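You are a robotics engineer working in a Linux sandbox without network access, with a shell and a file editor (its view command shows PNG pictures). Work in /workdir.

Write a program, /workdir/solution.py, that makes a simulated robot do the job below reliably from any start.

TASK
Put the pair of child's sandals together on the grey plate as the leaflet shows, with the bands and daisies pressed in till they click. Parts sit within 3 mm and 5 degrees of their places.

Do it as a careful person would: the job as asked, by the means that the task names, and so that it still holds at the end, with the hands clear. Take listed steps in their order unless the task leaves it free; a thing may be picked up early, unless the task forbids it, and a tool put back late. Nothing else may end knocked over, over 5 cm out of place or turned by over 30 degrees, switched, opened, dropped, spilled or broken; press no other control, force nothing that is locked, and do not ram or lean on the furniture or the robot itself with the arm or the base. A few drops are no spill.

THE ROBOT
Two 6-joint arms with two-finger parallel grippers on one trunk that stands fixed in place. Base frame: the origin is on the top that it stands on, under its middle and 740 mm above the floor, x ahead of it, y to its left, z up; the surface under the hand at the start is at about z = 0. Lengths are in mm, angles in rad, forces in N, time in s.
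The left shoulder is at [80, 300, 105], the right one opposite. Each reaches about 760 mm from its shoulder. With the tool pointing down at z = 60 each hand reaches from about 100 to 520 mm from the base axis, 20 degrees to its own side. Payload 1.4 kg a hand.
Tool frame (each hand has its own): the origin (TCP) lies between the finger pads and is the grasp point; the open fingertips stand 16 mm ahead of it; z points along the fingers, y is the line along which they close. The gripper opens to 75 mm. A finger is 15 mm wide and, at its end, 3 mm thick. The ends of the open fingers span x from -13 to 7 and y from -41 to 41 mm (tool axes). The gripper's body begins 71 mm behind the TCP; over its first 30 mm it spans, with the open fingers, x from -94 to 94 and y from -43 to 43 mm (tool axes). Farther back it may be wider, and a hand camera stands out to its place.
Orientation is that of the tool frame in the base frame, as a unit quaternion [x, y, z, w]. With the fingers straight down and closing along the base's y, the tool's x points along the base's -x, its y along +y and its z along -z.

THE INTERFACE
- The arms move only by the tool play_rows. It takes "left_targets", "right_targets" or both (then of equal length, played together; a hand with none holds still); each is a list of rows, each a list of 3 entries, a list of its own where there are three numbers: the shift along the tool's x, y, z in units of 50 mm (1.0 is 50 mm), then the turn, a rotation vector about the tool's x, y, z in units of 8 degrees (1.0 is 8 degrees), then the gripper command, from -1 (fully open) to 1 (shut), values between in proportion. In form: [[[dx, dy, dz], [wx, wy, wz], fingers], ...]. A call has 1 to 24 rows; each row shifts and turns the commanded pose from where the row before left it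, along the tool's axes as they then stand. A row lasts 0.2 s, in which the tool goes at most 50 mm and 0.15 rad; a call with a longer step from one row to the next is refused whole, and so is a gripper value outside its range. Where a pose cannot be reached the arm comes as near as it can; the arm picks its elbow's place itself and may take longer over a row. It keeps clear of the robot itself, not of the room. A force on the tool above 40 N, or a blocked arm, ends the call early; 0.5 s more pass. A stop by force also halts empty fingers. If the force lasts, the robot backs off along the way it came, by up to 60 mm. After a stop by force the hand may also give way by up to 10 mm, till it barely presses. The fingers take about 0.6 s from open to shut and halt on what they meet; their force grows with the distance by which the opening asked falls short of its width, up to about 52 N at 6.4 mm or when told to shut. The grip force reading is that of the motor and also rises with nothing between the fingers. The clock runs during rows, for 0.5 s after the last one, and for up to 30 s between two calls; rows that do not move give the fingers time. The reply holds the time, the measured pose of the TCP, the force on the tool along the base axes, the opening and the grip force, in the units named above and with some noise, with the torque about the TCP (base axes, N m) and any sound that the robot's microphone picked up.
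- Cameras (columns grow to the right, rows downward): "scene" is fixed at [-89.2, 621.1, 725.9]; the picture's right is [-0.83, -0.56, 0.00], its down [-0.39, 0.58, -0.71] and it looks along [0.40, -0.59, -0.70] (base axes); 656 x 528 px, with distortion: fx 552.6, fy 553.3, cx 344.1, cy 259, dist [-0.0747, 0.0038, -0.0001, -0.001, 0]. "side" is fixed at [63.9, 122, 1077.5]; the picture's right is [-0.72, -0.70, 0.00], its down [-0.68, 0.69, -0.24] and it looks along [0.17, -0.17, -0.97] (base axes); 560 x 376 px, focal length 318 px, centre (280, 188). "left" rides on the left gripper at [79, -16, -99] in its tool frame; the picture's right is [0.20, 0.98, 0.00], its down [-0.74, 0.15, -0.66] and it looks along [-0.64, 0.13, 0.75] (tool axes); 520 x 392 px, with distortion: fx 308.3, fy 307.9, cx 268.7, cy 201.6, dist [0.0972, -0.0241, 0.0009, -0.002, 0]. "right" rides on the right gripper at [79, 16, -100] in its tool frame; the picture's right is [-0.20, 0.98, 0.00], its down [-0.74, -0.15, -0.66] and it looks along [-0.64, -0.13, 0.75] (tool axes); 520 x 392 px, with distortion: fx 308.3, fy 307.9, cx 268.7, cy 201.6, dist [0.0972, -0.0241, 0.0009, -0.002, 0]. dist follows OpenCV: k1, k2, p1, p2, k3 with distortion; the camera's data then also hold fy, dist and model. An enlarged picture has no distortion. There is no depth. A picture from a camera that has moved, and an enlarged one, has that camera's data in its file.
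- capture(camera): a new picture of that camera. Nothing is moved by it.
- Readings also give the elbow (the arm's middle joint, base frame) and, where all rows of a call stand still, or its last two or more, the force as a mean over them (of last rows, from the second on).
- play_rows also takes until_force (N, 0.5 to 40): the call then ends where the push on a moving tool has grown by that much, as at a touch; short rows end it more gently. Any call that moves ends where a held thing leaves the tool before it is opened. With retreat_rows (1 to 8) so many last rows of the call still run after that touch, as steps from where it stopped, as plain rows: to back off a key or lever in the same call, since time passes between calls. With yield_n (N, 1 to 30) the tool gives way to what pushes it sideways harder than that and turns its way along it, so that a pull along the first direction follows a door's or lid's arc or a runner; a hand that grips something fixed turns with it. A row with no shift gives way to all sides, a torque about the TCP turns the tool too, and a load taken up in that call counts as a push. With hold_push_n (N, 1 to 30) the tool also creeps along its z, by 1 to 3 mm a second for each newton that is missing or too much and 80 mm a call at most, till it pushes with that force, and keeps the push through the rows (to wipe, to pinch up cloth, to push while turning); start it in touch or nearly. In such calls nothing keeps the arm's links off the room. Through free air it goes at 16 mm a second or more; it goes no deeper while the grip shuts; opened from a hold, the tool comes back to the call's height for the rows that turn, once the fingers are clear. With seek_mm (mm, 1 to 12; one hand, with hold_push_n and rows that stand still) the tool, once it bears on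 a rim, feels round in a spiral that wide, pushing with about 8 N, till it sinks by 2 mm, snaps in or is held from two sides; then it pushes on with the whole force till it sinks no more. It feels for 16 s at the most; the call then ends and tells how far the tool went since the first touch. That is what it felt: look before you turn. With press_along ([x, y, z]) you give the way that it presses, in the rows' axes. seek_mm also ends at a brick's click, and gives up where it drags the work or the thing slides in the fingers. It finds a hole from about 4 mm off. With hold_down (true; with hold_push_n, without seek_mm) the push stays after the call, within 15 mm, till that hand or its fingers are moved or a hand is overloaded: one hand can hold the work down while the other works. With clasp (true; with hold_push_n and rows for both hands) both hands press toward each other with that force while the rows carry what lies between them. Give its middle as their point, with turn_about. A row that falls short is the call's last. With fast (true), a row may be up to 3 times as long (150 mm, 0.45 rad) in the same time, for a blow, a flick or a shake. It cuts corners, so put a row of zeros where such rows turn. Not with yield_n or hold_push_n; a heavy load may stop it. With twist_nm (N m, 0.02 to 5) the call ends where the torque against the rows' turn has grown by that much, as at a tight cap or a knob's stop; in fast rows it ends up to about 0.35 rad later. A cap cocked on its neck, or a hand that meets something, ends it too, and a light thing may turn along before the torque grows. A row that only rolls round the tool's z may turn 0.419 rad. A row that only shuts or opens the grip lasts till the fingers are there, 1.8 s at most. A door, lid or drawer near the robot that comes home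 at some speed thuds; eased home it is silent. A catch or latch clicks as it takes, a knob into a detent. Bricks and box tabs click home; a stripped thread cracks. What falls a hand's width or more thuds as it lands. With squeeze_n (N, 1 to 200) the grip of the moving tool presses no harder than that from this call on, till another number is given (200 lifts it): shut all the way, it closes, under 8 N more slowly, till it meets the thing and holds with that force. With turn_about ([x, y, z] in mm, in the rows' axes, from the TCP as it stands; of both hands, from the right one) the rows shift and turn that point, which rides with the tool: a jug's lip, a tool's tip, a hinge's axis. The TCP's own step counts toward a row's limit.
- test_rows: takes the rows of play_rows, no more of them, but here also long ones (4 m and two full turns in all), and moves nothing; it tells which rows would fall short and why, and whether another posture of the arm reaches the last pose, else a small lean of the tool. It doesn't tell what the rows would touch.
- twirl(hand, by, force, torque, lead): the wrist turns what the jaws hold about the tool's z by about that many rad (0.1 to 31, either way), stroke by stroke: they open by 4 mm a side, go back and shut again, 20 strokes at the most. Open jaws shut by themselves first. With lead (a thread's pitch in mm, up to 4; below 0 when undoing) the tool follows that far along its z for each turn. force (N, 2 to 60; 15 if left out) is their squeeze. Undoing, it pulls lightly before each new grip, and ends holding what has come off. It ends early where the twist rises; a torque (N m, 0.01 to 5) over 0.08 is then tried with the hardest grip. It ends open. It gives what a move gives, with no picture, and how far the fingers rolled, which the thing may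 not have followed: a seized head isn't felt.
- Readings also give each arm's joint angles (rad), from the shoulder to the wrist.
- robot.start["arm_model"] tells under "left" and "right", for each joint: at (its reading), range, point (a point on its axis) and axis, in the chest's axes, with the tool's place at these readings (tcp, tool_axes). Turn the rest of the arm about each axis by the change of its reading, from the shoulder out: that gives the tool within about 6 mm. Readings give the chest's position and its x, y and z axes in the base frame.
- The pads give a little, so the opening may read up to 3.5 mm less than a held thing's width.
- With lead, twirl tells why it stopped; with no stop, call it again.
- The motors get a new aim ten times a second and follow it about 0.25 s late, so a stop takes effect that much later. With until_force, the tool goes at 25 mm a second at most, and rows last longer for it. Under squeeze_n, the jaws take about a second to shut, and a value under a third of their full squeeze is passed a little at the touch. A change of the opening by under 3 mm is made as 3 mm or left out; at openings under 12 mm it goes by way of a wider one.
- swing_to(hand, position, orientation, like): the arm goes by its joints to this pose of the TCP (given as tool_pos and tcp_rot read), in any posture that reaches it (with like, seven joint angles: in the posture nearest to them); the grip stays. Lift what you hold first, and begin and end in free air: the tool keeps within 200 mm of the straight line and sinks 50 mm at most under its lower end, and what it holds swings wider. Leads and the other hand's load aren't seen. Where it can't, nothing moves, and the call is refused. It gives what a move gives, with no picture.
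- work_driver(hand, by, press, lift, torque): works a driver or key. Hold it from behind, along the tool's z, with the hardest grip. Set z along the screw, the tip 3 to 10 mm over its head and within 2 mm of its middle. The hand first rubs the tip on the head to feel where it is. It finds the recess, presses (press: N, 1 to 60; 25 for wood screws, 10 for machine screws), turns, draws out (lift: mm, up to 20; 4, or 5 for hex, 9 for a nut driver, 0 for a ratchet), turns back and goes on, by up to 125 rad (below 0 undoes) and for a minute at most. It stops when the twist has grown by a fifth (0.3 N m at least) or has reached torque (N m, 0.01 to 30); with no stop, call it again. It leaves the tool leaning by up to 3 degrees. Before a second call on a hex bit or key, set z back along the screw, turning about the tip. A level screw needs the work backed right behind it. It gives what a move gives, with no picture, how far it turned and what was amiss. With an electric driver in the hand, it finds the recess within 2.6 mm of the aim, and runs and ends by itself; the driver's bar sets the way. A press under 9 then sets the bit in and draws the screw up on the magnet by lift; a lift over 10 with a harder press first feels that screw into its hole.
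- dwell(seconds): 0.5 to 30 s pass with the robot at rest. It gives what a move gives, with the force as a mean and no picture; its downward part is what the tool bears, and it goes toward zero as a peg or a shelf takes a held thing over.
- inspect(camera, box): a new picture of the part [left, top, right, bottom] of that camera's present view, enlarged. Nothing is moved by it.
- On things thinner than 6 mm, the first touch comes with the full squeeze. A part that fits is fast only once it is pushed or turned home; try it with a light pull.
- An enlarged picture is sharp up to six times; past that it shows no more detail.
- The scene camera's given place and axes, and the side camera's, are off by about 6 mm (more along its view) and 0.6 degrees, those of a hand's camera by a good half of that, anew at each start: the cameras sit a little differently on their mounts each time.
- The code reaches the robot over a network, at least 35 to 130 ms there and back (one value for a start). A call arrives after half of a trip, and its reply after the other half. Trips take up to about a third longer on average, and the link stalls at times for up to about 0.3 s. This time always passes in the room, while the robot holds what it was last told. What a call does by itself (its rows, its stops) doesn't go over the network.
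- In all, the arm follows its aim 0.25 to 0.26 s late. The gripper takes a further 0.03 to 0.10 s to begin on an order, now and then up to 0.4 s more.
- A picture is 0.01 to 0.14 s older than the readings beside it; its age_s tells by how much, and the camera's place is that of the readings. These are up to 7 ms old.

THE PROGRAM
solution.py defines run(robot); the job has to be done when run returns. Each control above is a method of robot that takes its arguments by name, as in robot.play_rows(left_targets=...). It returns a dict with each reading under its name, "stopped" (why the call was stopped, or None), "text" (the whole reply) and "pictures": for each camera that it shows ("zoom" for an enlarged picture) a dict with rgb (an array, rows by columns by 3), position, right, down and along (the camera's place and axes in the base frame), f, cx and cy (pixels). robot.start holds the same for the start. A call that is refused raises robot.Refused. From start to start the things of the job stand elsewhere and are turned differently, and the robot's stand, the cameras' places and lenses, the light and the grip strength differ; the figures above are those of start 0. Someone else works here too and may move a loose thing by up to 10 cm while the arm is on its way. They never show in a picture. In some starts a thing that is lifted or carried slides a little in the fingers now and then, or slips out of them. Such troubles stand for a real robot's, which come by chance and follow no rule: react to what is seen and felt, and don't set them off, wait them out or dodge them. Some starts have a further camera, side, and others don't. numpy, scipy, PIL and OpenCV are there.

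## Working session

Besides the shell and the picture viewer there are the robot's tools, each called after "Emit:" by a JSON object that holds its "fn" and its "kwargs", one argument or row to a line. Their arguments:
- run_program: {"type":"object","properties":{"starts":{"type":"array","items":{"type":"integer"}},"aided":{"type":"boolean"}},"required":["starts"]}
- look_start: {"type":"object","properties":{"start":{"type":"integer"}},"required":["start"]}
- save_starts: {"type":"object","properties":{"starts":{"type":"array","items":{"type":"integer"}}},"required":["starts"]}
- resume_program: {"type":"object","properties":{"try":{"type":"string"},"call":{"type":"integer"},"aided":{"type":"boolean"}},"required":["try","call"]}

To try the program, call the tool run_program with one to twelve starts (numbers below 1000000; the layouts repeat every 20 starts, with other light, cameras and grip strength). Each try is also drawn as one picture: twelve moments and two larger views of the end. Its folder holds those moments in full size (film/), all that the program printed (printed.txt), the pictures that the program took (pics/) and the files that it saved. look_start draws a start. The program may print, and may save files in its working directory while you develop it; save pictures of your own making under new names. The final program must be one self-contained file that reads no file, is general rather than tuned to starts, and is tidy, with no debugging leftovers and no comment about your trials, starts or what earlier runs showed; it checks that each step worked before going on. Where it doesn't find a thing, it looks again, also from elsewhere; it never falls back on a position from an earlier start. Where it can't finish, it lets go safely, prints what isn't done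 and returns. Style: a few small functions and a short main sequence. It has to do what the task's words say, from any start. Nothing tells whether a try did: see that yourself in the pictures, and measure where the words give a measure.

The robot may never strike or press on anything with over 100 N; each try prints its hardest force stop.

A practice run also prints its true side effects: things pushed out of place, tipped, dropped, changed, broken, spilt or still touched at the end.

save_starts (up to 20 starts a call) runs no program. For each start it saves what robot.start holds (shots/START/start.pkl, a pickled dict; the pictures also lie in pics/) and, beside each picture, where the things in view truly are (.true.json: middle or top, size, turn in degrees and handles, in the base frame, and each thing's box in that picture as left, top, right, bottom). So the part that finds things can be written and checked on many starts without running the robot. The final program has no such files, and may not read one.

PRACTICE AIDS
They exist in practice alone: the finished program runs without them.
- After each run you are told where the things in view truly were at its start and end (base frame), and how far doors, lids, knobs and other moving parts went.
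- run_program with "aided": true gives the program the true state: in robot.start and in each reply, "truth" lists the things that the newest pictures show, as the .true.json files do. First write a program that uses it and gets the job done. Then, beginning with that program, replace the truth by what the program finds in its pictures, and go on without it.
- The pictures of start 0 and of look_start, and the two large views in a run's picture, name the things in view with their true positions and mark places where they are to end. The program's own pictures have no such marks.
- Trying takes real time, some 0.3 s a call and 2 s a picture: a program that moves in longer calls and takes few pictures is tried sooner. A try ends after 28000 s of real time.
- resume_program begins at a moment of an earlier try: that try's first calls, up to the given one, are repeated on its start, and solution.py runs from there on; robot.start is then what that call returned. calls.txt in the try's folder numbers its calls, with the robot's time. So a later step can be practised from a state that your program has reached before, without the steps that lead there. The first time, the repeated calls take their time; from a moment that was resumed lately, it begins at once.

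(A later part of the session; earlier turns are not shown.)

```bash
cd /workdir; cat src/e_robot.py src/f_scene.py src/h_room.py
```

```text
# ---------------------------------------------------------------- moving and looking

DEAD_BAND = np.array([.5, 3, 1.2, 6.2, 7, 7]) / 1000
OUT_OF_REACH = 'a place is out of reach'


class Trouble(Exception):
    """A step that did not work."""


def other(side):
    return 'left' if side == 'right' else 'right'


def angles_read(reply, side):
    return np.array(reply[side + '_joint angles'])[[0, 1, 3, 4, 5, 6]]


def between(A, B, n):
    """Poses on the straight way from A to B, without A."""
    way, shares = six(inv(A) @ B), np.arange(1, n + 1) / n
    return np.array([A @ nudge(way * share) for share in shares])


def rows_needed(poses, step):
    moves = np.array([six(T) for T in inv(poses[:-1]) @ poses[1:]])
    return int(len(moves) * max(length(moves[:, :3]).max() / step, length(moves[:, 3:]).max() / .14)) + 1


def lag_after(lag, commands):
    """How far each joint's command lies ahead of its reading, held back by friction, after it followed these commands."""
    commands = np.nan_to_num(commands)
    for step in np.diff(commands, axis=0):
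        lag = np.clip(lag + step, -DEAD_BAND, DEAD_BAND)
    return lag + .33 * np.clip(commands[-1] - lag, -.015, .015)


class Rig:
    """The robot and its latest readings. It is given true poses and joint angles, not those that its motors read."""

    def __init__(self, robot):
        self.robot, self.postures = robot, {}
        self.lenses = {side: robot.start['pictures'][side] for side in SIDE}
        self.arms = {side: Arm(side, inv(links(side, angles_read(robot.start, side))[-1]) @ camera_pose(lens))
                     for side, lens in self.lenses.items()}
        self.fingers, self.balance = dict.fromkeys(SIDE, -1.), dict.fromkeys(SIDE, 1.)
        self.lag, self.clicks = dict.fromkeys(SIDE, np.zeros(6)), 0
        self.read(robot.start)

    def listen(self, reply):
        self.clicks += any(sound in str(reply.get('heard')) for sound in ('snap', 'click'))
        return reply

    def read(self, reply):
        self.reply, self.postures = self.listen(reply), dict(self.postures)
        for side, arm in self.arms.items():
            q, opening, before = angles_read(reply, side), reply[side + '_grip_width'], self.postures.get(side)
            if not before or abs(q - before.q).max() > .0015 or abs(opening - before.opening) > .5:
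                self.postures[side] = Posture(arm, q, opening, before)

    def tool(self, side):
        return self.postures[side].tool()

    def opening(self, side):
        return self.reply[side + '_grip_width']

    def reading_for(self, side, angles):
        return angles - self.arms[side].bend(angles) - self.postures[side].play.value

    def commanded(self, side):
        return angles_read(self.reply, side) + self.lag[side]

    def play(self, side, poses, **options):
        """Plays rows from the commanded pose through the poses, and tells why the robot stopped, if it did."""
        poses = np.array([links(side, self.commanded(side))[-1], *poses])
        moves = [six(T) for T in inv(poses[:-1]) @ poses[1:]]
        rows = [[list(move[:3] / 50), list(move[3:] / DEGREE / 8), self.fingers[side]] for move in moves]
        for first in range(0, len(rows), 24):
            self.read(self.robot.play_rows(**{side + '_targets': rows[first:first + 24]}, **options))
            if self.reply['stopped']:
                self.lag[side] = np.zeros(6)
                return self.reply['stopped']
        self.stay(side)
        self.lag[side] = lag_after(self.lag[side], inverse(side, poses) - angles_read(self.reply, side))
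        return None

    def swing(self, side, path):
        """Moves by the joints through a list of joint angles."""
        corners, way = [self.commanded(side)] + [self.reading_for(side, angles) for angles in path], []
        for a, b in zip(corners, corners[1:]):
            way += list(np.linspace(a, b, rows_needed(links(side, np.linspace(a, b, 9))[-1], 45) + 1)[1:])
        return self.play(side, links(side, np.array(way))[-1])

    def go(self, side, T, step=15, **options):
        """Moves a tool straight to a pose as far as it reaches, by so many mm a row at most, and tells why it fell short."""
        way = self.arms[side].angles(between(self.tool(side), T, 10))
        reached = np.flatnonzero(self.arms[side].slack(way) > 0)
        if not len(reached):
            return OUT_OF_REACH
        now, aim = angles_read(self.reply, side), self.reading_for(side, way[reached[-1]])
        lead = np.where(abs(aim - now) > .0015, DEAD_BAND * np.sign(aim - now), self.lag[side])
        ends = links(side, np.array([self.commanded(side), aim + lead]))[-1]
        return self.play(side, between(*ends, rows_needed(ends, step)), **options) or (OUT_OF_REACH if reached[-1] < 9 else None)

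    def stay(self, side, **options):
        self.read(self.robot.play_rows(**{side + '_targets': [[[0, 0, 0], [0, 0, 0], self.fingers[side]]]}, **options))

    def set_fingers(self, side, opening, **options):
        self.fingers[side] = float(np.clip(1 - opening / 37.5, -1, 1))
        self.stay(side, **options)
        if not opening:
            self.stay(side)

    def look(self, side, points=None):
        """A picture of a hand's camera, enlarged around the points if some are given."""
        if points is None:
            reply = self.robot.capture(camera=side)
        else:
            lens = self.lenses[side]
            size = np.array(lens['rgb'].shape[1::-1])
            local = apply(inv(self.tool(side) @ self.arms[side].mount.T), points)
            uv = np.clip(local[:, :2] / local[:, 2:].clip(10) * lens['f'] + (lens['cx'], lens['cy']), 0, size)
            half = size / 2 * np.clip(((np.ptp(uv, axis=0) + 24) / size).max(), .25, 1)
            middle = np.clip((uv.min(0) + uv.max(0)) / 2, half, size - half)
            reply = self.robot.inspect(camera=side, box=[int(round(v)) for v in (*(middle - half), *(middle + half))])
        return View(next(iter(self.listen(reply)['pictures'].values())), side, self.postures, self.balance[side])


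# ---------------------------------------------------------------- what is where

SOLES, BANDS = tuple(THICKNESS), tuple(ARCHES)
ORDER = (*SOLES, *BANDS, 'daisy')
UNSEEN = -1000
TURNED_OVER = shift(z=DAISY_THICKNESS) @ turn('x', np.pi)
SLIPS = [nudge(slip) for slip in np.vstack([np.eye(6), -np.eye(6), 2 * np.eye(6)[4], -2 * np.eye(6)[4]]) * spread(7, 14)]


def merit(fit):
    share, count, _ = fit
    return share * count


class Scene:
    """The bodies whose poses are known."""

    def __init__(self, shapes, bodies):
        self.shapes, self.bodies = shapes, {(body.kind, body.side): body for body in bodies}

    def add(self, kind, side, T):
        self.bodies[kind, side] = Body(kind, side, self.shapes[(kind, side) if side else kind], T)
        return self.bodies[kind, side]

    def others(self, *bodies):
        return [body for body in self.bodies.values() if body not in bodies]

    def covers(self, view, body):
        """The bodies that may hide this one: flat ones that lie higher and small ones that are nearer."""
        def rank(one):
            centre = apply(one.where(view.postures), one.shape.centre)
            return 2000 - length(centre - view.camera()[:3, 3]) if one.kind in COLOURS else centre[2]

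        return [one for one in self.others(body) if one.kind not in ('board', 'leaflet') and rank(one) > rank(body) + 1]

    def watch(self, views, bodies):
        """Each picture with each body in it and the pixels that can show that body."""
        for view in views:
            view.off_paper = view.clear([self.bodies['leaflet', None]], depth=0)
        return [(view, body, view.clear(self.covers(view, body), depth=apply(view.relative(body), body.shape.corners)[:, 2].max()))
                for view in views for body in bodies if view.sees(body)]

    def guesses(self, body, views, near):
        """Poses in which the pictures may show a body, in groups from the nearest place to the farthest."""
        def by_distance(places):
            return sorted(places, key=lambda place: length((place[:2, 3] if place.ndim > 1 else place[:2]) - near[:2]))

        solid = [one for one in self.others(body) if one.kind in SOLES + ('leaflet',)]
        if body.kind in COLOURS:
            alike = [one for one in self.others(body) if one.kind == body.kind]
            colour, areas = COLOURS[body.kind], (100, 800 if body.kind == 'daisy' else 3000)
            for place in by_distance(list(colour_places(views, colour, areas, alike + [self.bodies['leaflet', None]]))[:8]):
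                patches = patches_around(views, body, place, alike)
                poses = likely_poses(patches, body.shape.coloured.cloud, place) if patches else []
                yield poses + [T @ TURNED_OVER for T in poses if body.kind == 'daisy']
        elif body.kind == 'tread':
            matches = match_outline(views, 'white', body.shape.rims[0][1], 18, np.arange(0, 360, 4), solid, 4.)
            yield [T @ shift(z=-THICKNESS['tread']) for _, T in matches[:4]]
        else:
            found = [sighting.body for view in views for sighting in holed_soles(view, self.shapes)]
            yield [one.pose.T for one in found if (one.kind, one.side) == (body.kind, body.side)][:3]

    def best_fit(self, body, views, guesses, expected=None):
        """Fits a body from each guess in turn; returns the best fit's share and number of agreeing edges, and its pose."""
        known, fits = body.pose, []
        for T in guesses:
            body.pose = Pose(T, spread(10, 15)) if expected is None else Pose(expected, spread(4, 15))
            body.pose.T = T
            reaches = (5, 3, 2, 1.2) if body.kind in COLOURS else (12, 9, 6, 4, 2.5, 1.5)
            fits.append((*support(track(self.watch(views, [body]), [body.pose], reaches), body), body.pose.T))
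        body.pose = known
        if DEBUG: print('      ', body.kind, body.side, [(np.round(f[:2], 2).tolist(), f[2][:3,3].round().tolist()) for f in fits])  #D
        return max(fits, key=merit, default=(0, 0, known.T))

    def fit_near(self, body, views, T):
        """The best fit from poses a little off a given one."""
        pivot = inv(T) @ shift(z=10) if body.holder else shift(*body.shape.centre)
        return self.best_fit(body, views, T @ pivot @ SLIPS @ inv(pivot), T)

    def mirrored_fit(self, band, views, T):
        """How well the other sandal's toe band, which is skewed the other way, fits at a toe band's pose."""
        own, band.shape = band.shape, self.shapes[band.kind, other(band.side)]
        fit = self.best_fit(band, views, [T @ turn('z', SIDE[band.side] * 15 * DEGREE)])
        band.shape = own
        return fit

    def find(self, body, views):
        """Searches the pictures for a body, first near where it was, and sets its pose; tells whether it was found.

        If not, it is left out of sight under the place that was most like it."""
        doubtful = [(0, 0, body.pose.T)]
        for guesses in self.guesses(body, views, body.pose.T[:3, 3]):
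            fit = self.best_fit(body, views, guesses)
            if body.kind in BANDS and .25 < fit[0] < .65:
                fit = max(fit, self.fit_near(body, views, fit[2]), key=merit)
            if body.kind == 'toe' and merit(self.mirrored_fit(body, views, fit[2])) > 1.05 * merit(fit):
                continue
            if fit[0] > .5 and fit[1] > 40:
                body.pose.set(fit[2], FREE)
                return True
            doubtful.append(fit)
        body.pose.set(shift(*max(doubtful, key=merit)[2][:2, 3], UNSEEN), FREE)
        return False


# ---------------------------------------------------------------- keeping clear

FINE, COARSE = 1, 5
SWEEP = (560, 560, 480, 330, 260, 170)


@functools.cache
def gripper_skin(side, opening):
    """Points on a gripper: close together on the fingertips, wide apart on the rest."""
    def skin(pieces, spacing):
        faces = [piece[corners] for piece in pieces for corners in ConvexHull(piece).simplices]
        return thin_out(np.vstack([fill(face, spacing) for face in faces]), spacing)

    pieces = gripper_pieces(side, opening)
    tips, rest = skin([pieces[0], pieces[3]], 2.5), skin(pieces[1:3] + pieces[4:], 8)
    return np.vstack([tips, rest[rest[:, 2] > -14]]), rest[rest[:, 2] <= -14]


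def gripper_balls(side, T, opening):
    return list(zip([apply(T, points) for points in gripper_skin(side, int(opening + .9))], (FINE, COARSE)))


def arm_balls(arm, angles, opening, load=None):
    """An arm and what it holds as groups of balls: their centres and their radius."""
    tool = arm.base() @ links(arm.side, angles)[-1]
    carried = [(apply(tool @ load.pose.T, some(load.shape.cloud, 400)), COARSE)] if load else []
    return gripper_balls(arm.side, tool, opening) + [(arm.limbs(angles), LIMB)] + carried


def folded(side, angles):
    """Whether the hand's camera comes too near its own forearm."""
    frames = links(side, angles)
    return length(apply(frames[2], LIMBS[1][1]) - apply(frames[-1], [(88, -16 * SIDE[side], -110)])).min(-1) < 75


class Balls:
    """Groups of balls that stand still."""

    def __init__(self, groups):
        self.trees = [(cKDTree(centres), radius) for centres, radius in groups]

    def hits(self, points, radius):
        hit = np.zeros(points.shape[:-1], bool)
        for tree, own in self.trees:
            reach = radius + own + 2
            near = ((points > tree.mins - reach) & (points < tree.maxes + reach)).all(-1)
            hit[near] |= tree.query(points[near], distance_upper_bound=reach)[0] < reach
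        return hit


class Relief:
    """How high things stand over the table, for each square mm."""
    CORNER, SIZE = np.array([-250, -850]), np.array([1100, 1700])

    def __init__(self, bodies):
        clouds = [apply(body.where(), body.shape.cloud) for body in bodies if not body.holder]
        wall = along(np.array([165, -900, 700]), np.array([165, 900, 700]), 1)
        clouds += [apply(body.pose.T, wall) for body in bodies if body.kind == 'leaflet']
        clouds += [at_height(circle(55, 200) + (x, y), top) for x, y, top in ((0, 0, 900), (60, 300, 140), (60, -300, 140))]
        points, heights = np.vstack(clouds), np.zeros(self.SIZE, np.float32)
        np.maximum.at(heights, self.cells(points), points[:, 2])
        self.widened = {0: cv2.morphologyEx(heights, cv2.MORPH_CLOSE, np.ones((6, 6), np.uint8)[1:, 1:])}

    def cells(self, points):
        return tuple(np.clip(points[..., k] - self.CORNER[k], 0, self.SIZE[k] - 1).astype(int) for k in (0, 1))

    def under(self, points, radius):
        if radius not in self.widened:
            self.widened[radius] = cv2.dilate(self.widened[0], np.ones((2 * radius + 1,) * 2, np.uint8))
        return self.widened[radius][self.cells(points)]

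    def hits(self, points, radius):
        return points[..., 2] < self.under(points, radius) + radius - FINE


def clear_of(obstacles, groups, extra=0):
    """For each of many postures, whether its balls touch none of the obstacles."""
    clear = np.ones(len(groups[0][0]), bool)
    for obstacle, (centres, radius) in itertools.product(obstacles, groups):
        clear[clear] = ~obstacle.hits(centres[clear], radius + extra).any(-1)
    return clear


def free_way(arm, start, end, obstacles, opening, load):
    """Joint angles that lead from start to end, with the more room to spare the farther they are from both; or None."""
    def free(steps):
        away = np.minimum(length((steps - start) * SWEEP), length((steps - end) * SWEEP))
        clear = (away < 50) | ~folded(arm.side, steps) & (arm.slack(steps) > .03)
        for beyond, extra in ((110, 9), (60, 4), (15, 0)):
            i = np.flatnonzero(clear & (away > beyond))
            clear[i], away[i] = clear_of(obstacles, arm_balls(arm, steps[i], opening, load), extra), 0
        return clear

    random, ends = np.random.default_rng(0), np.array([start, end])
    raised = np.vstack([ends + by * np.array([0, -1, .5, 0, 0, 0]) for by in (.1, .2, .45)])
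    stops = np.vstack([raised, inverse(arm.side, links(arm.side, ends)[-1] @ shift(z=-30)), REST,
                       np.tile(raised, (4, 1)) + random.normal(0, .15, (24, 6)), raised.mean(0) + random.normal(0, .4, (40, 6))])
    stops = stops[arm.slack(stops) > .03]
    stops, checked = np.vstack([ends, stops[free(stops)]]), set()
    costs = length((stops[:, None] - stops) * SWEEP) + 60
    for _ in range(250):
        way, towards = [0], dijkstra(costs, indices=1, return_predecessors=True)[1]
        while way[-1] > 1 or len(way) == 1:
            way.append(towards[way[-1]])
        if way[-1] < 0:
            return None
        for a, b in zip(way, way[1:]):
            steps = np.linspace(stops[a], stops[b], int(costs[a, b] / 12))
            if (a, b) not in checked and not (free(steps[::4]).all() and free(steps).all()):
                costs[a, b] = costs[b, a] = np.inf
                break
            checked.add((a, b))
        else:
            return list(stops[way[1:]])
    return None


def vantage(arm, now, points, obstacles, screens, backdrop, distances, other_eyes):
    """Free joint angles from which a hand's camera sees the points past the screens.

    The best come first: those that look from another side than the other eyes, and not against the backdrop."""
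    random, n, middle = np.random.default_rng(0), 4000, points.mean(0)
    distance, tilt = random.uniform(*distances, n), np.arccos(random.uniform(.3, 1, n))
    cameras = (shift(*middle) @ turn('z', random.uniform(0, 2 * np.pi, n)) @ turn('y', np.pi - tilt)
               @ turn('z', random.uniform(0, 2 * np.pi, n)) @ shift(z=-distance) @ turn('x', random.uniform(-.35, 0, n)))
    angles = arm.angles(cameras @ inv(arm.mount.T))
    keep = np.flatnonzero((arm.slack(angles) > .08) & ~folded(arm.side, angles))[:600]
    cameras, angles, eyes = cameras[keep], angles[keep], cameras[keep, :3, 3]
    u, v, depth = np.moveaxis(apply(inv(cameras), points), -1, 0)
    seen = (abs(u) < .75 * depth) & (v > -.58 * depth) & (v < .25 * depth) & ((v < -.12 * depth) | (abs(u) < .2 * depth))
    lines = points[:, None] + unit(eyes[:, None] - points)[:, :, None] * np.arange(12, 170, 6.)[:, None]
    for screen in screens:
        seen &= ~screen.hits(lines, 0).any(-1)
    limbs = arm.limbs(angles)[:, None] - eyes[:, None, None]
    rays = unit(points - eyes[:, None])[:, :, None]
    seen &= ((length(np.cross(limbs, rays)) > LIMB) | ((limbs * rays).sum(-1) < 0)).all(-1)
    grazing = 2.5 * ramp(unit(eyes - middle)[:, 2], .65, .3)
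    alike = sum(ramp(unit(eyes - middle) @ unit(eye - middle), .4, 1) for eye in other_eyes)
    seen_well = seen & ~backdrop.hits(points[:, None] + rays * np.arange(20, 400, 10.)[:, None], 0).any(-1)
    cost = 3 * (1 - seen_well.mean(1)) + 1.5 * alike + grazing + length(eyes - middle) / 300 + .05 * length(angles - now)
    for room, i in itertools.product((22, 13), np.argsort(cost)):
        if seen[i].mean() > .3 and clear_of(obstacles, arm_balls(arm, angles[i:i + 1], 75), room)[0]:
            yield angles[i]
```

```bash
cd /workdir; grep -h "pick " runs/04[3-9]*/printed.txt | grep -v "skew \[ *-\?0\. \+-\?0\. \+-\?0\.\]" | cut -c1-170; echo; grep -l "pick" runs/04[3-9]*/printed.txt | wc -l; cat dev/lib.py | head -80
```

```text
[786] pick toe right right [ 3.87 29.77  6.79] 3.15 tilt 16.0 at [ 568. -308.    9.  -12.  -89.    0.] skew [-8.91  0.    8.91] cost 0.7
[809] pick toe right right [ -2.18 -16.82  18.9 ] 3.15 tilt 23.0 at [ 568. -308.    7.  -12.  -89.   -0.] skew [12.61  0.    0.  ] cost 0.7
[665] pick toe left left [ 1.14 -8.8  20.98] 16.0 tilt 40.0 at [498. 350.  13. -30. -33. -75.] skew [-25.78   0.     0.  ] cost 0.9141114909772746
[462] pick instep right right [  0.06 -26.96  10.65] 3.15 tilt 24.0 at [ 454. -484.   17.  -77.  -44.  -59.] skew [-12.61   0.     0.  ] cost 0.55
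[354] pick instep right right [-0.   0.  45.8] 16.0 tilt 15.0 at [ 486. -318.   22.    0.   -0. -179.] skew [-12.61   0.     0.  ] cost 0.4
[480] pick instep left left [ 0.06 26.96 10.65] 3.15 tilt 31.0 at [597. 366.   6. -15.  88.  15.] skew [ -0.     0.   -12.61] cost 0.7
[750] pick toe left left [  2.18 -16.82  18.9 ] 3.15 tilt 12.0 at [543. 212.  15.  68.  94. -73.] skew [ 12.89   0.   -22.33] cost 0.55
[774] pick toe left left [-3.87 29.77  6.79] 3.15 tilt 35.0 at [548. 211.  14.  58.  95. -60.] skew [8.91 0.   8.91] cost 0.7
[974] pick daisy left left [0. 0. 3.] 22.9 tilt 23.0 at [387. 153.   5.  15. -28. 114.] skew [12.61  0.    0.  ] cost 0.3
[881] pick daisy left left [0. 0. 3.] 23.0 tilt 33.0 at [ 425.  138.   11.  -19. -120. -121.] skew [ -0.     0.   -12.61] cost 2.2
[885] pick daisy left left [0. 0. 3.] 23.0 tilt 22.0 at [ 425.  143.   10.   14. -120.  117.] skew [-12.61   0.     0.  ] cost 0.3
[889] pick daisy left left [0. 0. 3.] 23.0 tilt 33.0 at [ 424.  139.   11.  -18. -120. -121.] skew [ -0.     0.   -12.61] cost 2.2
[893] pick daisy left left [0. 0. 3.] 23.0 tilt 22.0 at [ 425.  144.   11.   14. -120.  117.] skew [ -0.     0.   -12.61] cost 0.5
[897] pick daisy left left [0. 0. 3.] 23.0 tilt 52.0 at [ 425.  137.   11.  -19. -120. -121.] skew [25.78  0.    0.  ] cost 2.0
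[905] pick daisy left left [0. 0. 3.] 23.0 tilt 33.0 at [ 425.  138.   12.  -19. -120. -120.] skew [ -0.     0.   -12.61] cost 2.2
[909] pick daisy left left [0. 0. 3.] 23.0 tilt 22.0 at [ 424.  144.   11.   14. -120.  116.] skew [-12.61   0.     0.  ] cost 0.3
[913] pick daisy left left [0. 0. 3.] 23.0 tilt 52.0 at [ 424.  138.   12.  -19. -120. -121.] skew [ 22.33   0.   -12.89] cost 2.0
[970] pick daisy left left [0. 0. 3.] 23.0 tilt 22.0 at [179. 191.  11.  30.   7.  62.] skew [ 22.33   0.   -12.89] cost 0.2
[669] pick toe left left [-0.   0.  21.7] 16.0 tilt 23.0 at [460. 311.  12.   2. -23.  -7.] skew [-12.61   0.     0.  ] cost 0.65
[543] pick instep left left [ 0.06 26.96 10.65] 3.15 tilt 37.0 at [518. 558.  16.   5. -83.  42.] skew [-8.91  0.   -8.91] cost 0.7
[1027] pick daisy left left [0. 0. 3.] 23.0 tilt 37.0 at [ 531.  149.    3.   12.   -5. -112.] skew [ 0.    0.   12.61] cost 0.5
[714] pick toe right right [ -3.03 -23.35  15.63] 16.0 tilt 67.0 at [ 472. -241.   17.  -15.  -49.  -21.] skew [-12.61   0.     0.  ] cost 1.3504397226915557
[907] pick daisy right left [0. 0. 3.] 23.0 tilt 27.0 at [ 417. -145.   13.   21.  -18.  -38.] skew [-12.61   0.     0.  ] cost 0.5
[349] pick instep left left [ 0.   0.  45.8] 16.0 tilt 71.0 at [462. 560.  13.  22. -66.  56.] skew [12.61  0.    0.  ] cost 0.4
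[464] pick instep right right [  0.06 -26.96  10.65] 3.15 tilt 24.0 at [ 454. -484.   17.  -77.  -44.  -59.] skew [-12.61   0.     0.  ] cost 0.55
[912] pick daisy left left [0. 0. 3.] 23.0 tilt 21.0 at [ 425.  143.   12.   12. -118.  118.] skew [ -0.     0.   -12.61] cost 0.5
[947] pick daisy left left [0. 0. 3.] 23.0 tilt 18.0 at [265. 259.  10.  14. -24. -92.] skew [12.61  0.    0.  ] cost 0.3
[940] pick toe left left [-2.18 16.82 18.9 ] 3.15 tilt 54.0 at [499. 350.  13. -35.  32.  97.] skew [12.61  0.    0.  ] cost 3.0
[438] pick instep right right [-0.   0.  45.8] 16.0 tilt 15.0 at [ 487. -318.   22.   -2.   -1. -179.] skew [-12.61   0.     0.  ] cost 0.4
[906] pick daisy left left [0. 0. 3.] 23.0 tilt 23.0 at [387. 152.   5.  26.   0.  -3.] skew [12.61  0.    0.  ] cost 0.3
[656] pick toe left left [-0.   0.  21.7] 16.0 tilt 24.0 at [460. 311.  12.   2. -24.  -7.] skew [-12.61   0.     0.  ] cost 0.65
[413] pick instep left left [ 0.06 26.96 10.65] 3.15 tilt 22.0 at [ 518.  558.   16.   98.    6. -103.] skew [ 0.    0.   12.61] cost 0.7
[588] pick middle left left [ 0.   0.  30.8] 16.0 tilt 1.0 at [504. 296.  22.  -0.   0.  -1.] skew [-12.61   0.     0.  ] cost 0.4
[821] pick toe left left [-3.87 29.77  6.79] 3.15 tilt 18.0 at [544. 212.  14.  67.  92. -73.] skew [25.78  0.    0.  ] cost 0.55

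39
import glob,pickle,sys,time
for _f in sorted(glob.glob('/workdir/src/[a-y]_*.py'))+['/workdir/dev/tail.py']: exec(compile(open(_f).read(),_f,'exec'))
def save(name,im): cv2.imwrite('/workdir/pics/'+name+'.png',np.clip(im,0,255).astype(np.uint8)[...,::-1] if im.ndim==3 else im)
def load_old(run):
    L=pickle.load(open(f'/workdir/runs/{run}/log.pkl','rb'))
    st=L[-1]['start']
    arms={h:Arm(h,inv(links(h,np.array(st['arm_model'][h]['at'])[[0,1,3,4,5,6]])[-1])@camera_pose(st['pictures'][h])) for h in SIDE}
    views=[];last=None
    for l in L:
        if l['tag']=='start': continue
        c=l['cam']
        if last is None or last['r']['clock']!=l['r']['clock'] or last['cam']!=c:
            P={h:Posture(arms[h],angles_read(l['r'],h),l['r'][h+'_grip_width']) for h in SIDE}
        v=View(l['pic'],c,P);v.tag=l['tag'];v.truth=l.get('truth');views.append(v);last=l
    return arms,views,st
def rectify(view,F,xr,yr,res):
    x,y=np.meshgrid(np.arange(*xr,res),np.arange(yr[1],yr[0],-res))
    uv=view.project(apply(F,np.stack([x,y,0*x],-1))).astype(np.float32)
    return cv2.remap(view.rgb,uv[...,0],uv[...,1],cv2.INTER_CUBIC),sample(view.clear(margin=4),uv)
def grid(im,xr,yr,res,step=10):
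    im=np.clip(im,0,255).astype(np.uint8)
    for x in range(int(np.ceil(xr[0]/step))*step,int(xr[1]),step):
        u=int(round((x-xr[0])/res)); im[:,u]=im[:,u]*.6+np.array([255,60,60])*.4; cv2.putText(im,str(x),(u+1,10),0,.35,(255,255,0),1)
    for y in range(int(np.ceil((yr[0]+.01)/step))*step,int(yr[1]),step):
        v=int(round((yr[1]-y)/res)); im[v]=im[v]*.6+np.array([255,60,60])*.4; cv2.putText(im,str(y),(1,v-1),0,.35,(255,255,0),1)
    return im
```

```bash
cd /workdir; cat src/b_shapes.py src/g_survey.py; grep -l "at \[ 48[67]. -318.   22.\|at \[504. 296.  22." runs/*/printed.txt
```

```text
# ---------------------------------------------------------------- the shapes of the things (left sandal; x to the toe)

OUTLINE = np.array([
    (104.9, 6.8), (100.4, 15.3), (96, 19.9), (87.8, 26.2), (78.6, 31.4), (70.7, 34.9), (61.4, 37.3), (50.4, 39),
    (35.6, 40.4), (27, 39.9), (14.1, 38.2), (4.1, 36.4), (-7.7, 33.3), (-15.8, 32.3), (-25.7, 32), (-43.7, 30.2),
    (-51.7, 29.5), (-65.6, 29.5), (-76.6, 29.9), (-82.5, 28.8), (-93.5, 25.2), (-98.8, 21.1), (-101.8, 17.8),
    (-104.8, 10.9), (-104.9, -7.9), (-102, -15.6), (-96.2, -21.6), (-89, -25.2), (-77.7, -27.9), (-67.6, -27.8),
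    (-58.6, -27.4), (-27.7, -24.1), (-16.7, -23.7), (-8.8, -24.9), (9, -31.5), (23, -36.4), (33.9, -39.4),
    (42.1, -40.1), (54.2, -40.1), (62.2, -39.8), (70.3, -38.5), (77.4, -36.4), (88.4, -31.4), (95.2, -26.9),
    (101.2, -20.9), (104.9, -13.6)])
HOLES = np.array([(-71.1, 1.35), (52.55, -.8), (-6.1, 27.4), (-6.2, -19.1), (33.8, 33.9), (33.55, -32.8),
                  (68.6, 27.6), (76.3, -31.7)])
PINS = np.array([(-103, 23.6), (-103, -21.8), (93.5, 28.2), (97, -30.8)])
THICKNESS = {'tread': 6.1, 'cork': 14., 'footbed': 5.}
PLATE_TOP, SOLE_OFFSET, RAIL_TOP = 8., 49.1, 16.
ARCHES = {'instep': (2, 28.58, 19.4, 26.4), 'middle': (4, 34.04, 8.8, 22.), 'toe': (6, 29.85, 5.6, 16.1)}
COLOURS = {'instep': 'teal', 'middle': 'yellow', 'toe': 'pink', 'daisy': 'pale'}
BAND_WIDTH, BAND_WALL, PEG_LENGTH, SOCKET_TOP = 16., 3.15, 12., 29.5
PETAL, DAISY_WIDTH, DAISY_THICKNESS, DAISY_PEG = (7.2, 5.35), 23., 6., 6.
FINGER = np.array([(16, 5, -4.5, 1.3, 1.3), (14.5, 6.6, -6.5, 2.1, 2.1), (-4.5, 7.6, -25, 4.95, 7.7),
                   (-30, 8.6, -53, 11.5, 17), (-46, 9.3, -98, 16, 24), (-66, 10, -99, 20, 25)])


def circle(radius, n=16):
    angles = np.arange(n) * 2 * np.pi / n
    return radius * np.c_[np.cos(angles), np.sin(angles)]


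def rectangle(x0, x1, y0, y1):
    return np.array([(x1, y1), (x0, y1), (x0, y0), (x1, y0)], float)


def at_height(outline, z):
    return np.c_[outline, np.full(len(outline), z)]


def prism(outline, bottom, top):
    return np.array([at_height(outline, bottom), at_height(outline, top)])


def spindle(centre, profile):
    return np.array([at_height(circle(radius, 12) + centre, z) for radius, z in profile])


def along(start, end, spacing):
    n = int(np.ceil(length(end - start) / spacing))
    return start + (np.arange(n)[:, None] + .5) / n * (end - start)


def fill(polygon, spacing):
    """Points that cover a flat polygon and its border."""
    border = np.vstack([polygon] + [along(a, b, spacing) for a, b in zip(polygon, np.roll(polygon, -1, 0))])
    first = unit(polygon[1] - polygon[0])
    axes = np.array([first, unit(np.cross(first, np.cross(polygon, np.roll(polygon, -1, 0)).sum(0)))])
    flat = ((polygon - polygon[0]) @ axes.T).astype(np.float32)
    grid = itertools.product(*[np.arange(a + spacing / 2, b, spacing) for a, b in zip(flat.min(0), flat.max(0))])
    inner = [p for p in grid if cv2.pointPolygonTest(flat, p, False) > 0]
    return np.vstack([border, polygon[0] + np.reshape(inner, (-1, 2)) @ axes])


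def thin_out(points, spacing):
    return points[np.unique(np.round(points / spacing), axis=0, return_index=True)[1]]


def painted_rim(outline, z, spacing):
    """Edge points of a figure on a level face: place, direction, outward, two faces' normals, way to a twin edge."""
    points, up = at_height(outline, z), np.array([0, 0, 1.])
    sense = np.sign(cv2.contourArea(outline.astype(np.float32), oriented=True))
    return np.array([(p, unit(b - a), sense * np.cross(unit(b - a), up), up, up * 0, up * 0)
                     for a, b in zip(points, np.roll(points, -1, 0)) for p in along(a, b, spacing)])


def slab_rim(outline, thickness, spacing):
    """The upper and the lower edge of a slab, which can be mistaken for each other."""
    upper, lower = painted_rim(outline, thickness, spacing), painted_rim(outline, 0, spacing)
    upper[:, 5, 2], lower[:, 5, 2], lower[:, 3] = -thickness, thickness, lower[:, 2]
    return np.vstack([upper, lower])


class Shape:
    """A solid made of stacks of rings, with the rims and holes that a camera can find on it and the marks that have to fit."""

    def __init__(self, pieces, spacing, rims=(), holes=(), marks=()):
        self.faces, self.spacing, self.rims, self.holes = [], spacing, list(rims), np.reshape(holes, (-1, 4))
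        self.marks = np.array(marks)
        for rings in pieces:
            faces = [rings[0][::-1], rings[-1]]
            faces += [np.array([a[i - 1], a[i], b[i], b[i - 1]]) for a, b in zip(rings, rings[1:]) for i in range(len(a))]
            volume = sum(face[0] @ np.cross(face, np.roll(face, -1, 0)).sum(0) for face in faces)
            self.faces += [face if volume > 0 else face[::-1] for face in faces]
        self.normals = unit(np.array([np.cross(face, np.roll(face, -1, 0)).sum(0) for face in self.faces]))
        self.corners = np.vstack(self.faces)
        self.ends = np.cumsum([len(face) for face in self.faces])
        self.cloud = thin_out(np.vstack([fill(face, spacing) for face in self.faces]), spacing * .7)
        self.centre, self.crown = self.cloud.mean(0), np.array([0, 0, self.corners[:, 2].max()])
        self.radius = length(self.corners - self.centre).max()

    def edges(self):
        seen, points = {}, []
        for face, normal in zip(self.faces, self.normals):
            for a, b in zip(face, np.roll(face, -1, 0)):
                other = seen.get((tuple(b), tuple(a)))
                seen[tuple(a), tuple(b)] = normal
                if other is not None and other @ normal < .9999:
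                    points += [(p, unit(b - a), unit(normal + other), normal, other, p * 0)
                               for p in along(a, b, self.spacing)]
        return np.array(points)


def sole_shape(kind, side):
    outline, holes, top = OUTLINE * (1, SIDE[side]), HOLES * (1, SIDE[side]), THICKNESS[kind]
    slab = prism(outline, 0, top)
    if kind == 'tread':
        posts = [spindle(hole, [(4, top), (4, 22), (2, 25)]) for hole in holes[:2]]
        return Shape([slab] + posts, 4, [('white', slab_rim(outline, top, 4))], marks=at_height(PINS * (1, SIDE[side]), 0))
    radii = [4.15] * 2 + [2. if kind == 'cork' else 2.7] * 6
    rims = [('bright', slab_rim(outline, top, 4))] if kind == 'footbed' else []
    return Shape([slab], 4, rims, np.c_[at_height(holes, top), radii], at_height(holes[:2], 0))


def peg_places(kind, side):
    """The two pegs of a band in the frame of the sole."""
    first = ARCHES[kind][0]
    return HOLES[first:first + 2] * (1, SIDE[side])


def arch(kind, side, n=25):
    """The middle line of a band's arch and the outward normals along it."""
    _, across, middle, rise = ARCHES[kind]
    span = np.diff(peg_places(kind, side), axis=0)[0]
    angles = np.linspace(-1, 1, n) * np.arccos((2 - middle) / rise)
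    y, z = across * np.sin(angles), middle + rise * np.cos(angles)
    normals = unit(np.c_[0 * y, np.sin(angles) / across, np.cos(angles) / rise])
    return np.c_[y * span[0] / span[1], y, z], normals


def band_shape(kind, side):
    line, normals = arch(kind, side)
    section = rectangle(-1, 1, -1, 1) * (BAND_WIDTH / 2, BAND_WALL / 2)
    pegs = peg_places(kind, side) - peg_places(kind, side).mean(0)
    pieces = [np.array([[p + (u, 0, 0) + v * normal for u, v in section] for p, normal in zip(line, normals)])]
    pieces += [prism(rectangle(-8, 8, -3.7, 3.7) + peg, 0, 2.5) for peg in pegs]
    if kind == 'toe':
        pieces.append(prism(rectangle(-5.9, 5.9, -5.9, 5.9), line[:, 2].max(), SOCKET_TOP))
    leather = Shape(pieces, 2)
    pieces += [spindle(peg, [(.6, -PEG_LENGTH), (2, 3.5 - PEG_LENGTH), (2, 0)]) for peg in pegs]
    shape = Shape(pieces, 2, [(COLOURS[kind], leather.edges())], [(0, 0, SOCKET_TOP, 2)] * (kind == 'toe'), at_height(pegs, -PEG_LENGTH))
    shape.coloured = leather
    return shape


def daisy_shape():
    angles = np.linspace(-1.28, 1.28, 8)[:-1]
    petal = np.c_[PETAL[0] + PETAL[1] * np.cos(angles), PETAL[1] * np.sin(angles)]
    outline = np.vstack([petal @ turn('z', (k + .5) * np.pi / 3)[:2, :2].T for k in range(6)])
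    flower = prism(outline, 0, DAISY_THICKNESS)
    eye = spindle((0, 0), [(4.5, DAISY_THICKNESS), (4, DAISY_THICKNESS + 1.5)])
    peg = spindle((0, 0), [(.8, -DAISY_PEG), (2, -3.5), (2, 0)])
    petals, golden = Shape([flower], 2), np.vstack([Shape([eye], 1.5).edges(), Shape([peg], .7).edges()])
    rims = [('white', slab_rim(outline, DAISY_THICKNESS, 2)), ('plain', petals.edges()), ('golden', golden)]
    shape = Shape([flower, eye, peg], 2, rims, marks=[(0, 0, -DAISY_PEG)])
    shape.coloured = petals
    return shape


def plate_shape():
    slab = prism(rectangle(-117.2, 117.2, -99.1, 99.1), -PLATE_TOP, 0)
    prints = np.vstack([painted_rim((OUTLINE + (0, SOLE_OFFSET)) * (1, s), 0, 4) for s in (1, -1)])
    pins = [spindle((pin + (0, SOLE_OFFSET)) * (1, s), [(3.7, 0), (3.5, 4), (1, 8)]) for pin in PINS for s in (1, -1)]
    shape = Shape([slab] + pins, 4, [('dark', prints), ('grey', Shape([slab], 6).edges())])
    return shape


def board_shape(side):
    """A parts board with its rails and holders, in the frame of the cork platform that lies on it."""
    blocks = [(-108, 192, -154, 156, 8), (120, 133, -56, -43, 21)]
    blocks += [(169, 188, y0, y1, 22) for y0, y1 in ((80, 138), (-30, 41), (-144, -66))]
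    blocks += [(x, x + 9, y - half, y + half, RAIL_TOP) for y in (-100, 0, 100) for x, half in ((-74, 16), (41, 25))]
    return Shape([prism(rectangle(*block[:4]) * (1, SIDE[side]), -RAIL_TOP, block[4] - RAIL_TOP) for block in blocks], 4)


def leaflet_shape():
    sheet = apply(turn('y', -60 * DEGREE), prism(rectangle(0, 297, -210, 210), -2, 0))
    shape = Shape([sheet], 4)
    shape.rims = [('pale', shape.edges()[::3])]
    return shape


def finger_rings(sign, opening=0.):
    """A finger as sections across the tool's z."""
    return np.array([at_height(np.array([(front, thin), (back, thick), (back, 0), (front, 0)]) * (1, sign), z)
                     for z, front, back, thin, thick in FINGER]) + (0, sign * opening * .507, 0)


def finger_shape(sign):
    shape = Shape([finger_rings(sign)[:3]], 1)
    edges = shape.edges()
    shape.rims = [('dark', edges[edges[:, 0, 2] > -3])]
    return shape


def gripper_pieces(side, opening):
    """The corners of the convex pieces of a gripper: the fingers, their guide, the motor and the camera."""
    def box(*ranges):
        return np.array(list(itertools.product(*ranges)), float)

    y = -16 * SIDE[side]
    fingers = [np.vstack(finger_rings(sign, opening)[part]) for sign in (1, -1) for part in ([0, 1, 2], [2, 3], [3, 4, 5])]
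    return fingers + [box((-100, 11), (-43, 43), (-63, -92)), box((-100, -8), (-37, 37), (-92, -185)),
                      box((-10, 90), (y - 14, y + 14), (-112, -145)), box((68, 108), (y - 18, y + 18), (-90, -130))]


def make_shapes():
    shapes = {'plate': plate_shape(), 'leaflet': leaflet_shape(), 1: finger_shape(1), -1: finger_shape(-1)}
    for side in SIDE:
        shapes.update({(kind, side): sole_shape(kind, side) for kind in THICKNESS})
        shapes.update({(kind, side): band_shape(kind, side) for kind in ARCHES})
        shapes.update({('daisy', side): daisy_shape(), ('board', side): board_shape(side)})
    return shapes


# ---------------------------------------------------------------- the first look round

REST = np.array([0, -.2, 1.9, 1.3, 1.57, 0])
ROUND = np.array([(-.8, -.42, 2.04, 1.34, 1.01, 1.71), (-.63, .34, 1.2, 1.4, 1.02, 1.88), (-.14, -.57, 2.05, 1.37, .88, 1.8),
                  (.27, -.14, 1.67, 1.24, .94, 1.86), (.11, .1, 1.19, 1.41, 1.03, .69), (.6, .6, .95, 1.45, 1.5, 1.8),
                  (.75, .1, 1.6, 1.4, 1.57, .4), (1.25, .1, 1.48, 1.38, 2.27, -1.63), (.97, -.18, 1.85, 1.37, 2.47, -1.76),
                  (-.07, .15, 1.29, 1.16, 2.19, -1.44), (.2, -.26, 1.98, 1.37, 2.25, -1.65), REST])


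def look_round(rig, aside=0.):
    """Pictures from high over the work, with colours balanced on the grey fingers."""
    views = []
    for side in SIDE:
        rig.fingers[side] = 1.
        rig.swing(side, [REST])
    for side in SIDE:
        own = []
        for q in ROUND:
            rig.swing(side, [q + (aside, 0, 0, 0, 0, 0)])
            own.append(rig.look(side))
        grey = np.array([np.median(view.rgb[250:330, 240:300], (0, 1)) for view in own])
        rig.balance[side] = np.median(grey[:, 1:2] / grey, 0).astype(np.float32)
        for view in own:
            view.rgb *= rig.balance[side]
        views += own
    return views


def look_at_fingers(rig, shapes):
    """Enlarged pictures of each hand's fingertips at several openings."""
    watched = []
    for side, opening in itertools.product(SIDE, (15, 45, 75)):
        rig.set_fingers(side, opening)
        tips = [Body('finger', side, shapes[sign], shift(y=sign * .507 * rig.opening(side))) for sign in (1, -1)]
        view = rig.look(side, np.vstack([apply(rig.tool(side) @ tip.pose.T, tip.shape.rims[0][1][:, 0]) for tip in tips]))
        for tip in tips:
            tip.holder = side
            watched.append((view, tip, 1 - grow(view.blind, 3)))
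    return watched


def calibrate(rig, shapes, views, fingers):
    """Fits the arms, the cork platforms, the footbeds and the plate to the pictures; returns the bodies that they show."""
    sightings, soles = [sighting for view in views for sighting in holed_soles(view, shapes)], {}
    for sighting in sightings:
        T, key = sighting.body.pose.T, (sighting.body.kind, sighting.body.side)
        level = shift(*T[:2, 3], RAIL_TOP) @ turn('z', np.arctan2(T[1, 0], T[0, 0]))
        sighting.body = soles.setdefault(key, Body(*key, shapes[key], level, LEVEL))
    unknowns = [unknown for arm in rig.arms.values() for unknown in arm.unknowns()] + plays(views)
    for lenience in (70, 24, 7, 2.5):
        solve(sightings, unknowns + [body.pose for body in soles.values()], lenience)
    matches = [match_outline([view for view in views if view.side == side], 'dark', shapes['plate'].rims[0][1],
                             PLATE_TOP, np.arange(-16, 17, 2))[0] for side in SIDE]
    bodies = [*soles.values(), Body('plate', None, shapes['plate'], max(matches, key=lambda match: match[0])[1], LEVEL)]
    watched = [(view, body, clear) for view in views for clear in [view.clear()] for body in bodies if view.sees(body)]
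    sightings = track(watched + fingers, unknowns + [body.pose for body in bodies], (16, 11, 8, 5, 3, 2, 1.2, .8))
    dbg('calibrated', [(body.kind, np.round(support(sightings, body), 2).tolist()) for body in bodies])  #D
    return [body for body in bodies if support(sightings, body)[0] > .3]


def leaflet_poses(views):
    """Poses that the leaflet may have, the best first, from its lower edge."""
    edge = painted_rim(rectangle(0, 1, -210, 210), 0, 5)
    matches = match_outline(views, 'pale', edge[edge[:, 2, 0] < -.5], 0, np.arange(-9, 10, 1.5))
    return [T @ shift(z=4.5) for _, T in matches if T[0, 3] > 430]


def find_fixtures(rig, shapes):
    """Looks round, if need be again from other places, till it knows the plate, the leaflet and both boards."""
    for aside in (0, .12, -.12):
        views = look_round(rig, aside)
        scene = Scene(shapes, calibrate(rig, shapes, views, look_at_fingers(rig, shapes)))
        for T in leaflet_poses(views)[:1]:
            scene.add('leaflet', None, T)
        for (kind, across), side in itertools.product((('footbed', -100), ('cork', 0)), SIDE):
            if (kind, side) in scene.bodies:
                scene.add('board', side, scene.bodies[kind, side].pose.T @ shift(y=SIDE[side] * across))
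        if {('plate', None), ('leaflet', None), ('board', 'left'), ('board', 'right')} <= set(scene.bodies):
            return scene, views
    raise Trouble('the plate, the leaflet or a parts board is nowhere to be seen')


def survey(rig):
    """Finds what lies on the table; a part that is not seen now is searched for when its turn comes."""
    scene, views = find_fixtures(rig, make_shapes())
    for kind, side in itertools.product(ORDER, SIDE):
        if (kind, side) not in scene.bodies:
            scene.find(scene.add(kind, side, scene.bodies['board', side].pose.T @ shift(170, 0, UNSEEN)), views)
    return scene
runs/035_start7/printed.txt
runs/038_start7/printed.txt
runs/041_start15/printed.txt
runs/044_start47/printed.txt
runs/047_start55/printed.txt
runs/049_start67/printed.txt
runs/049_start75/printed.txt
```

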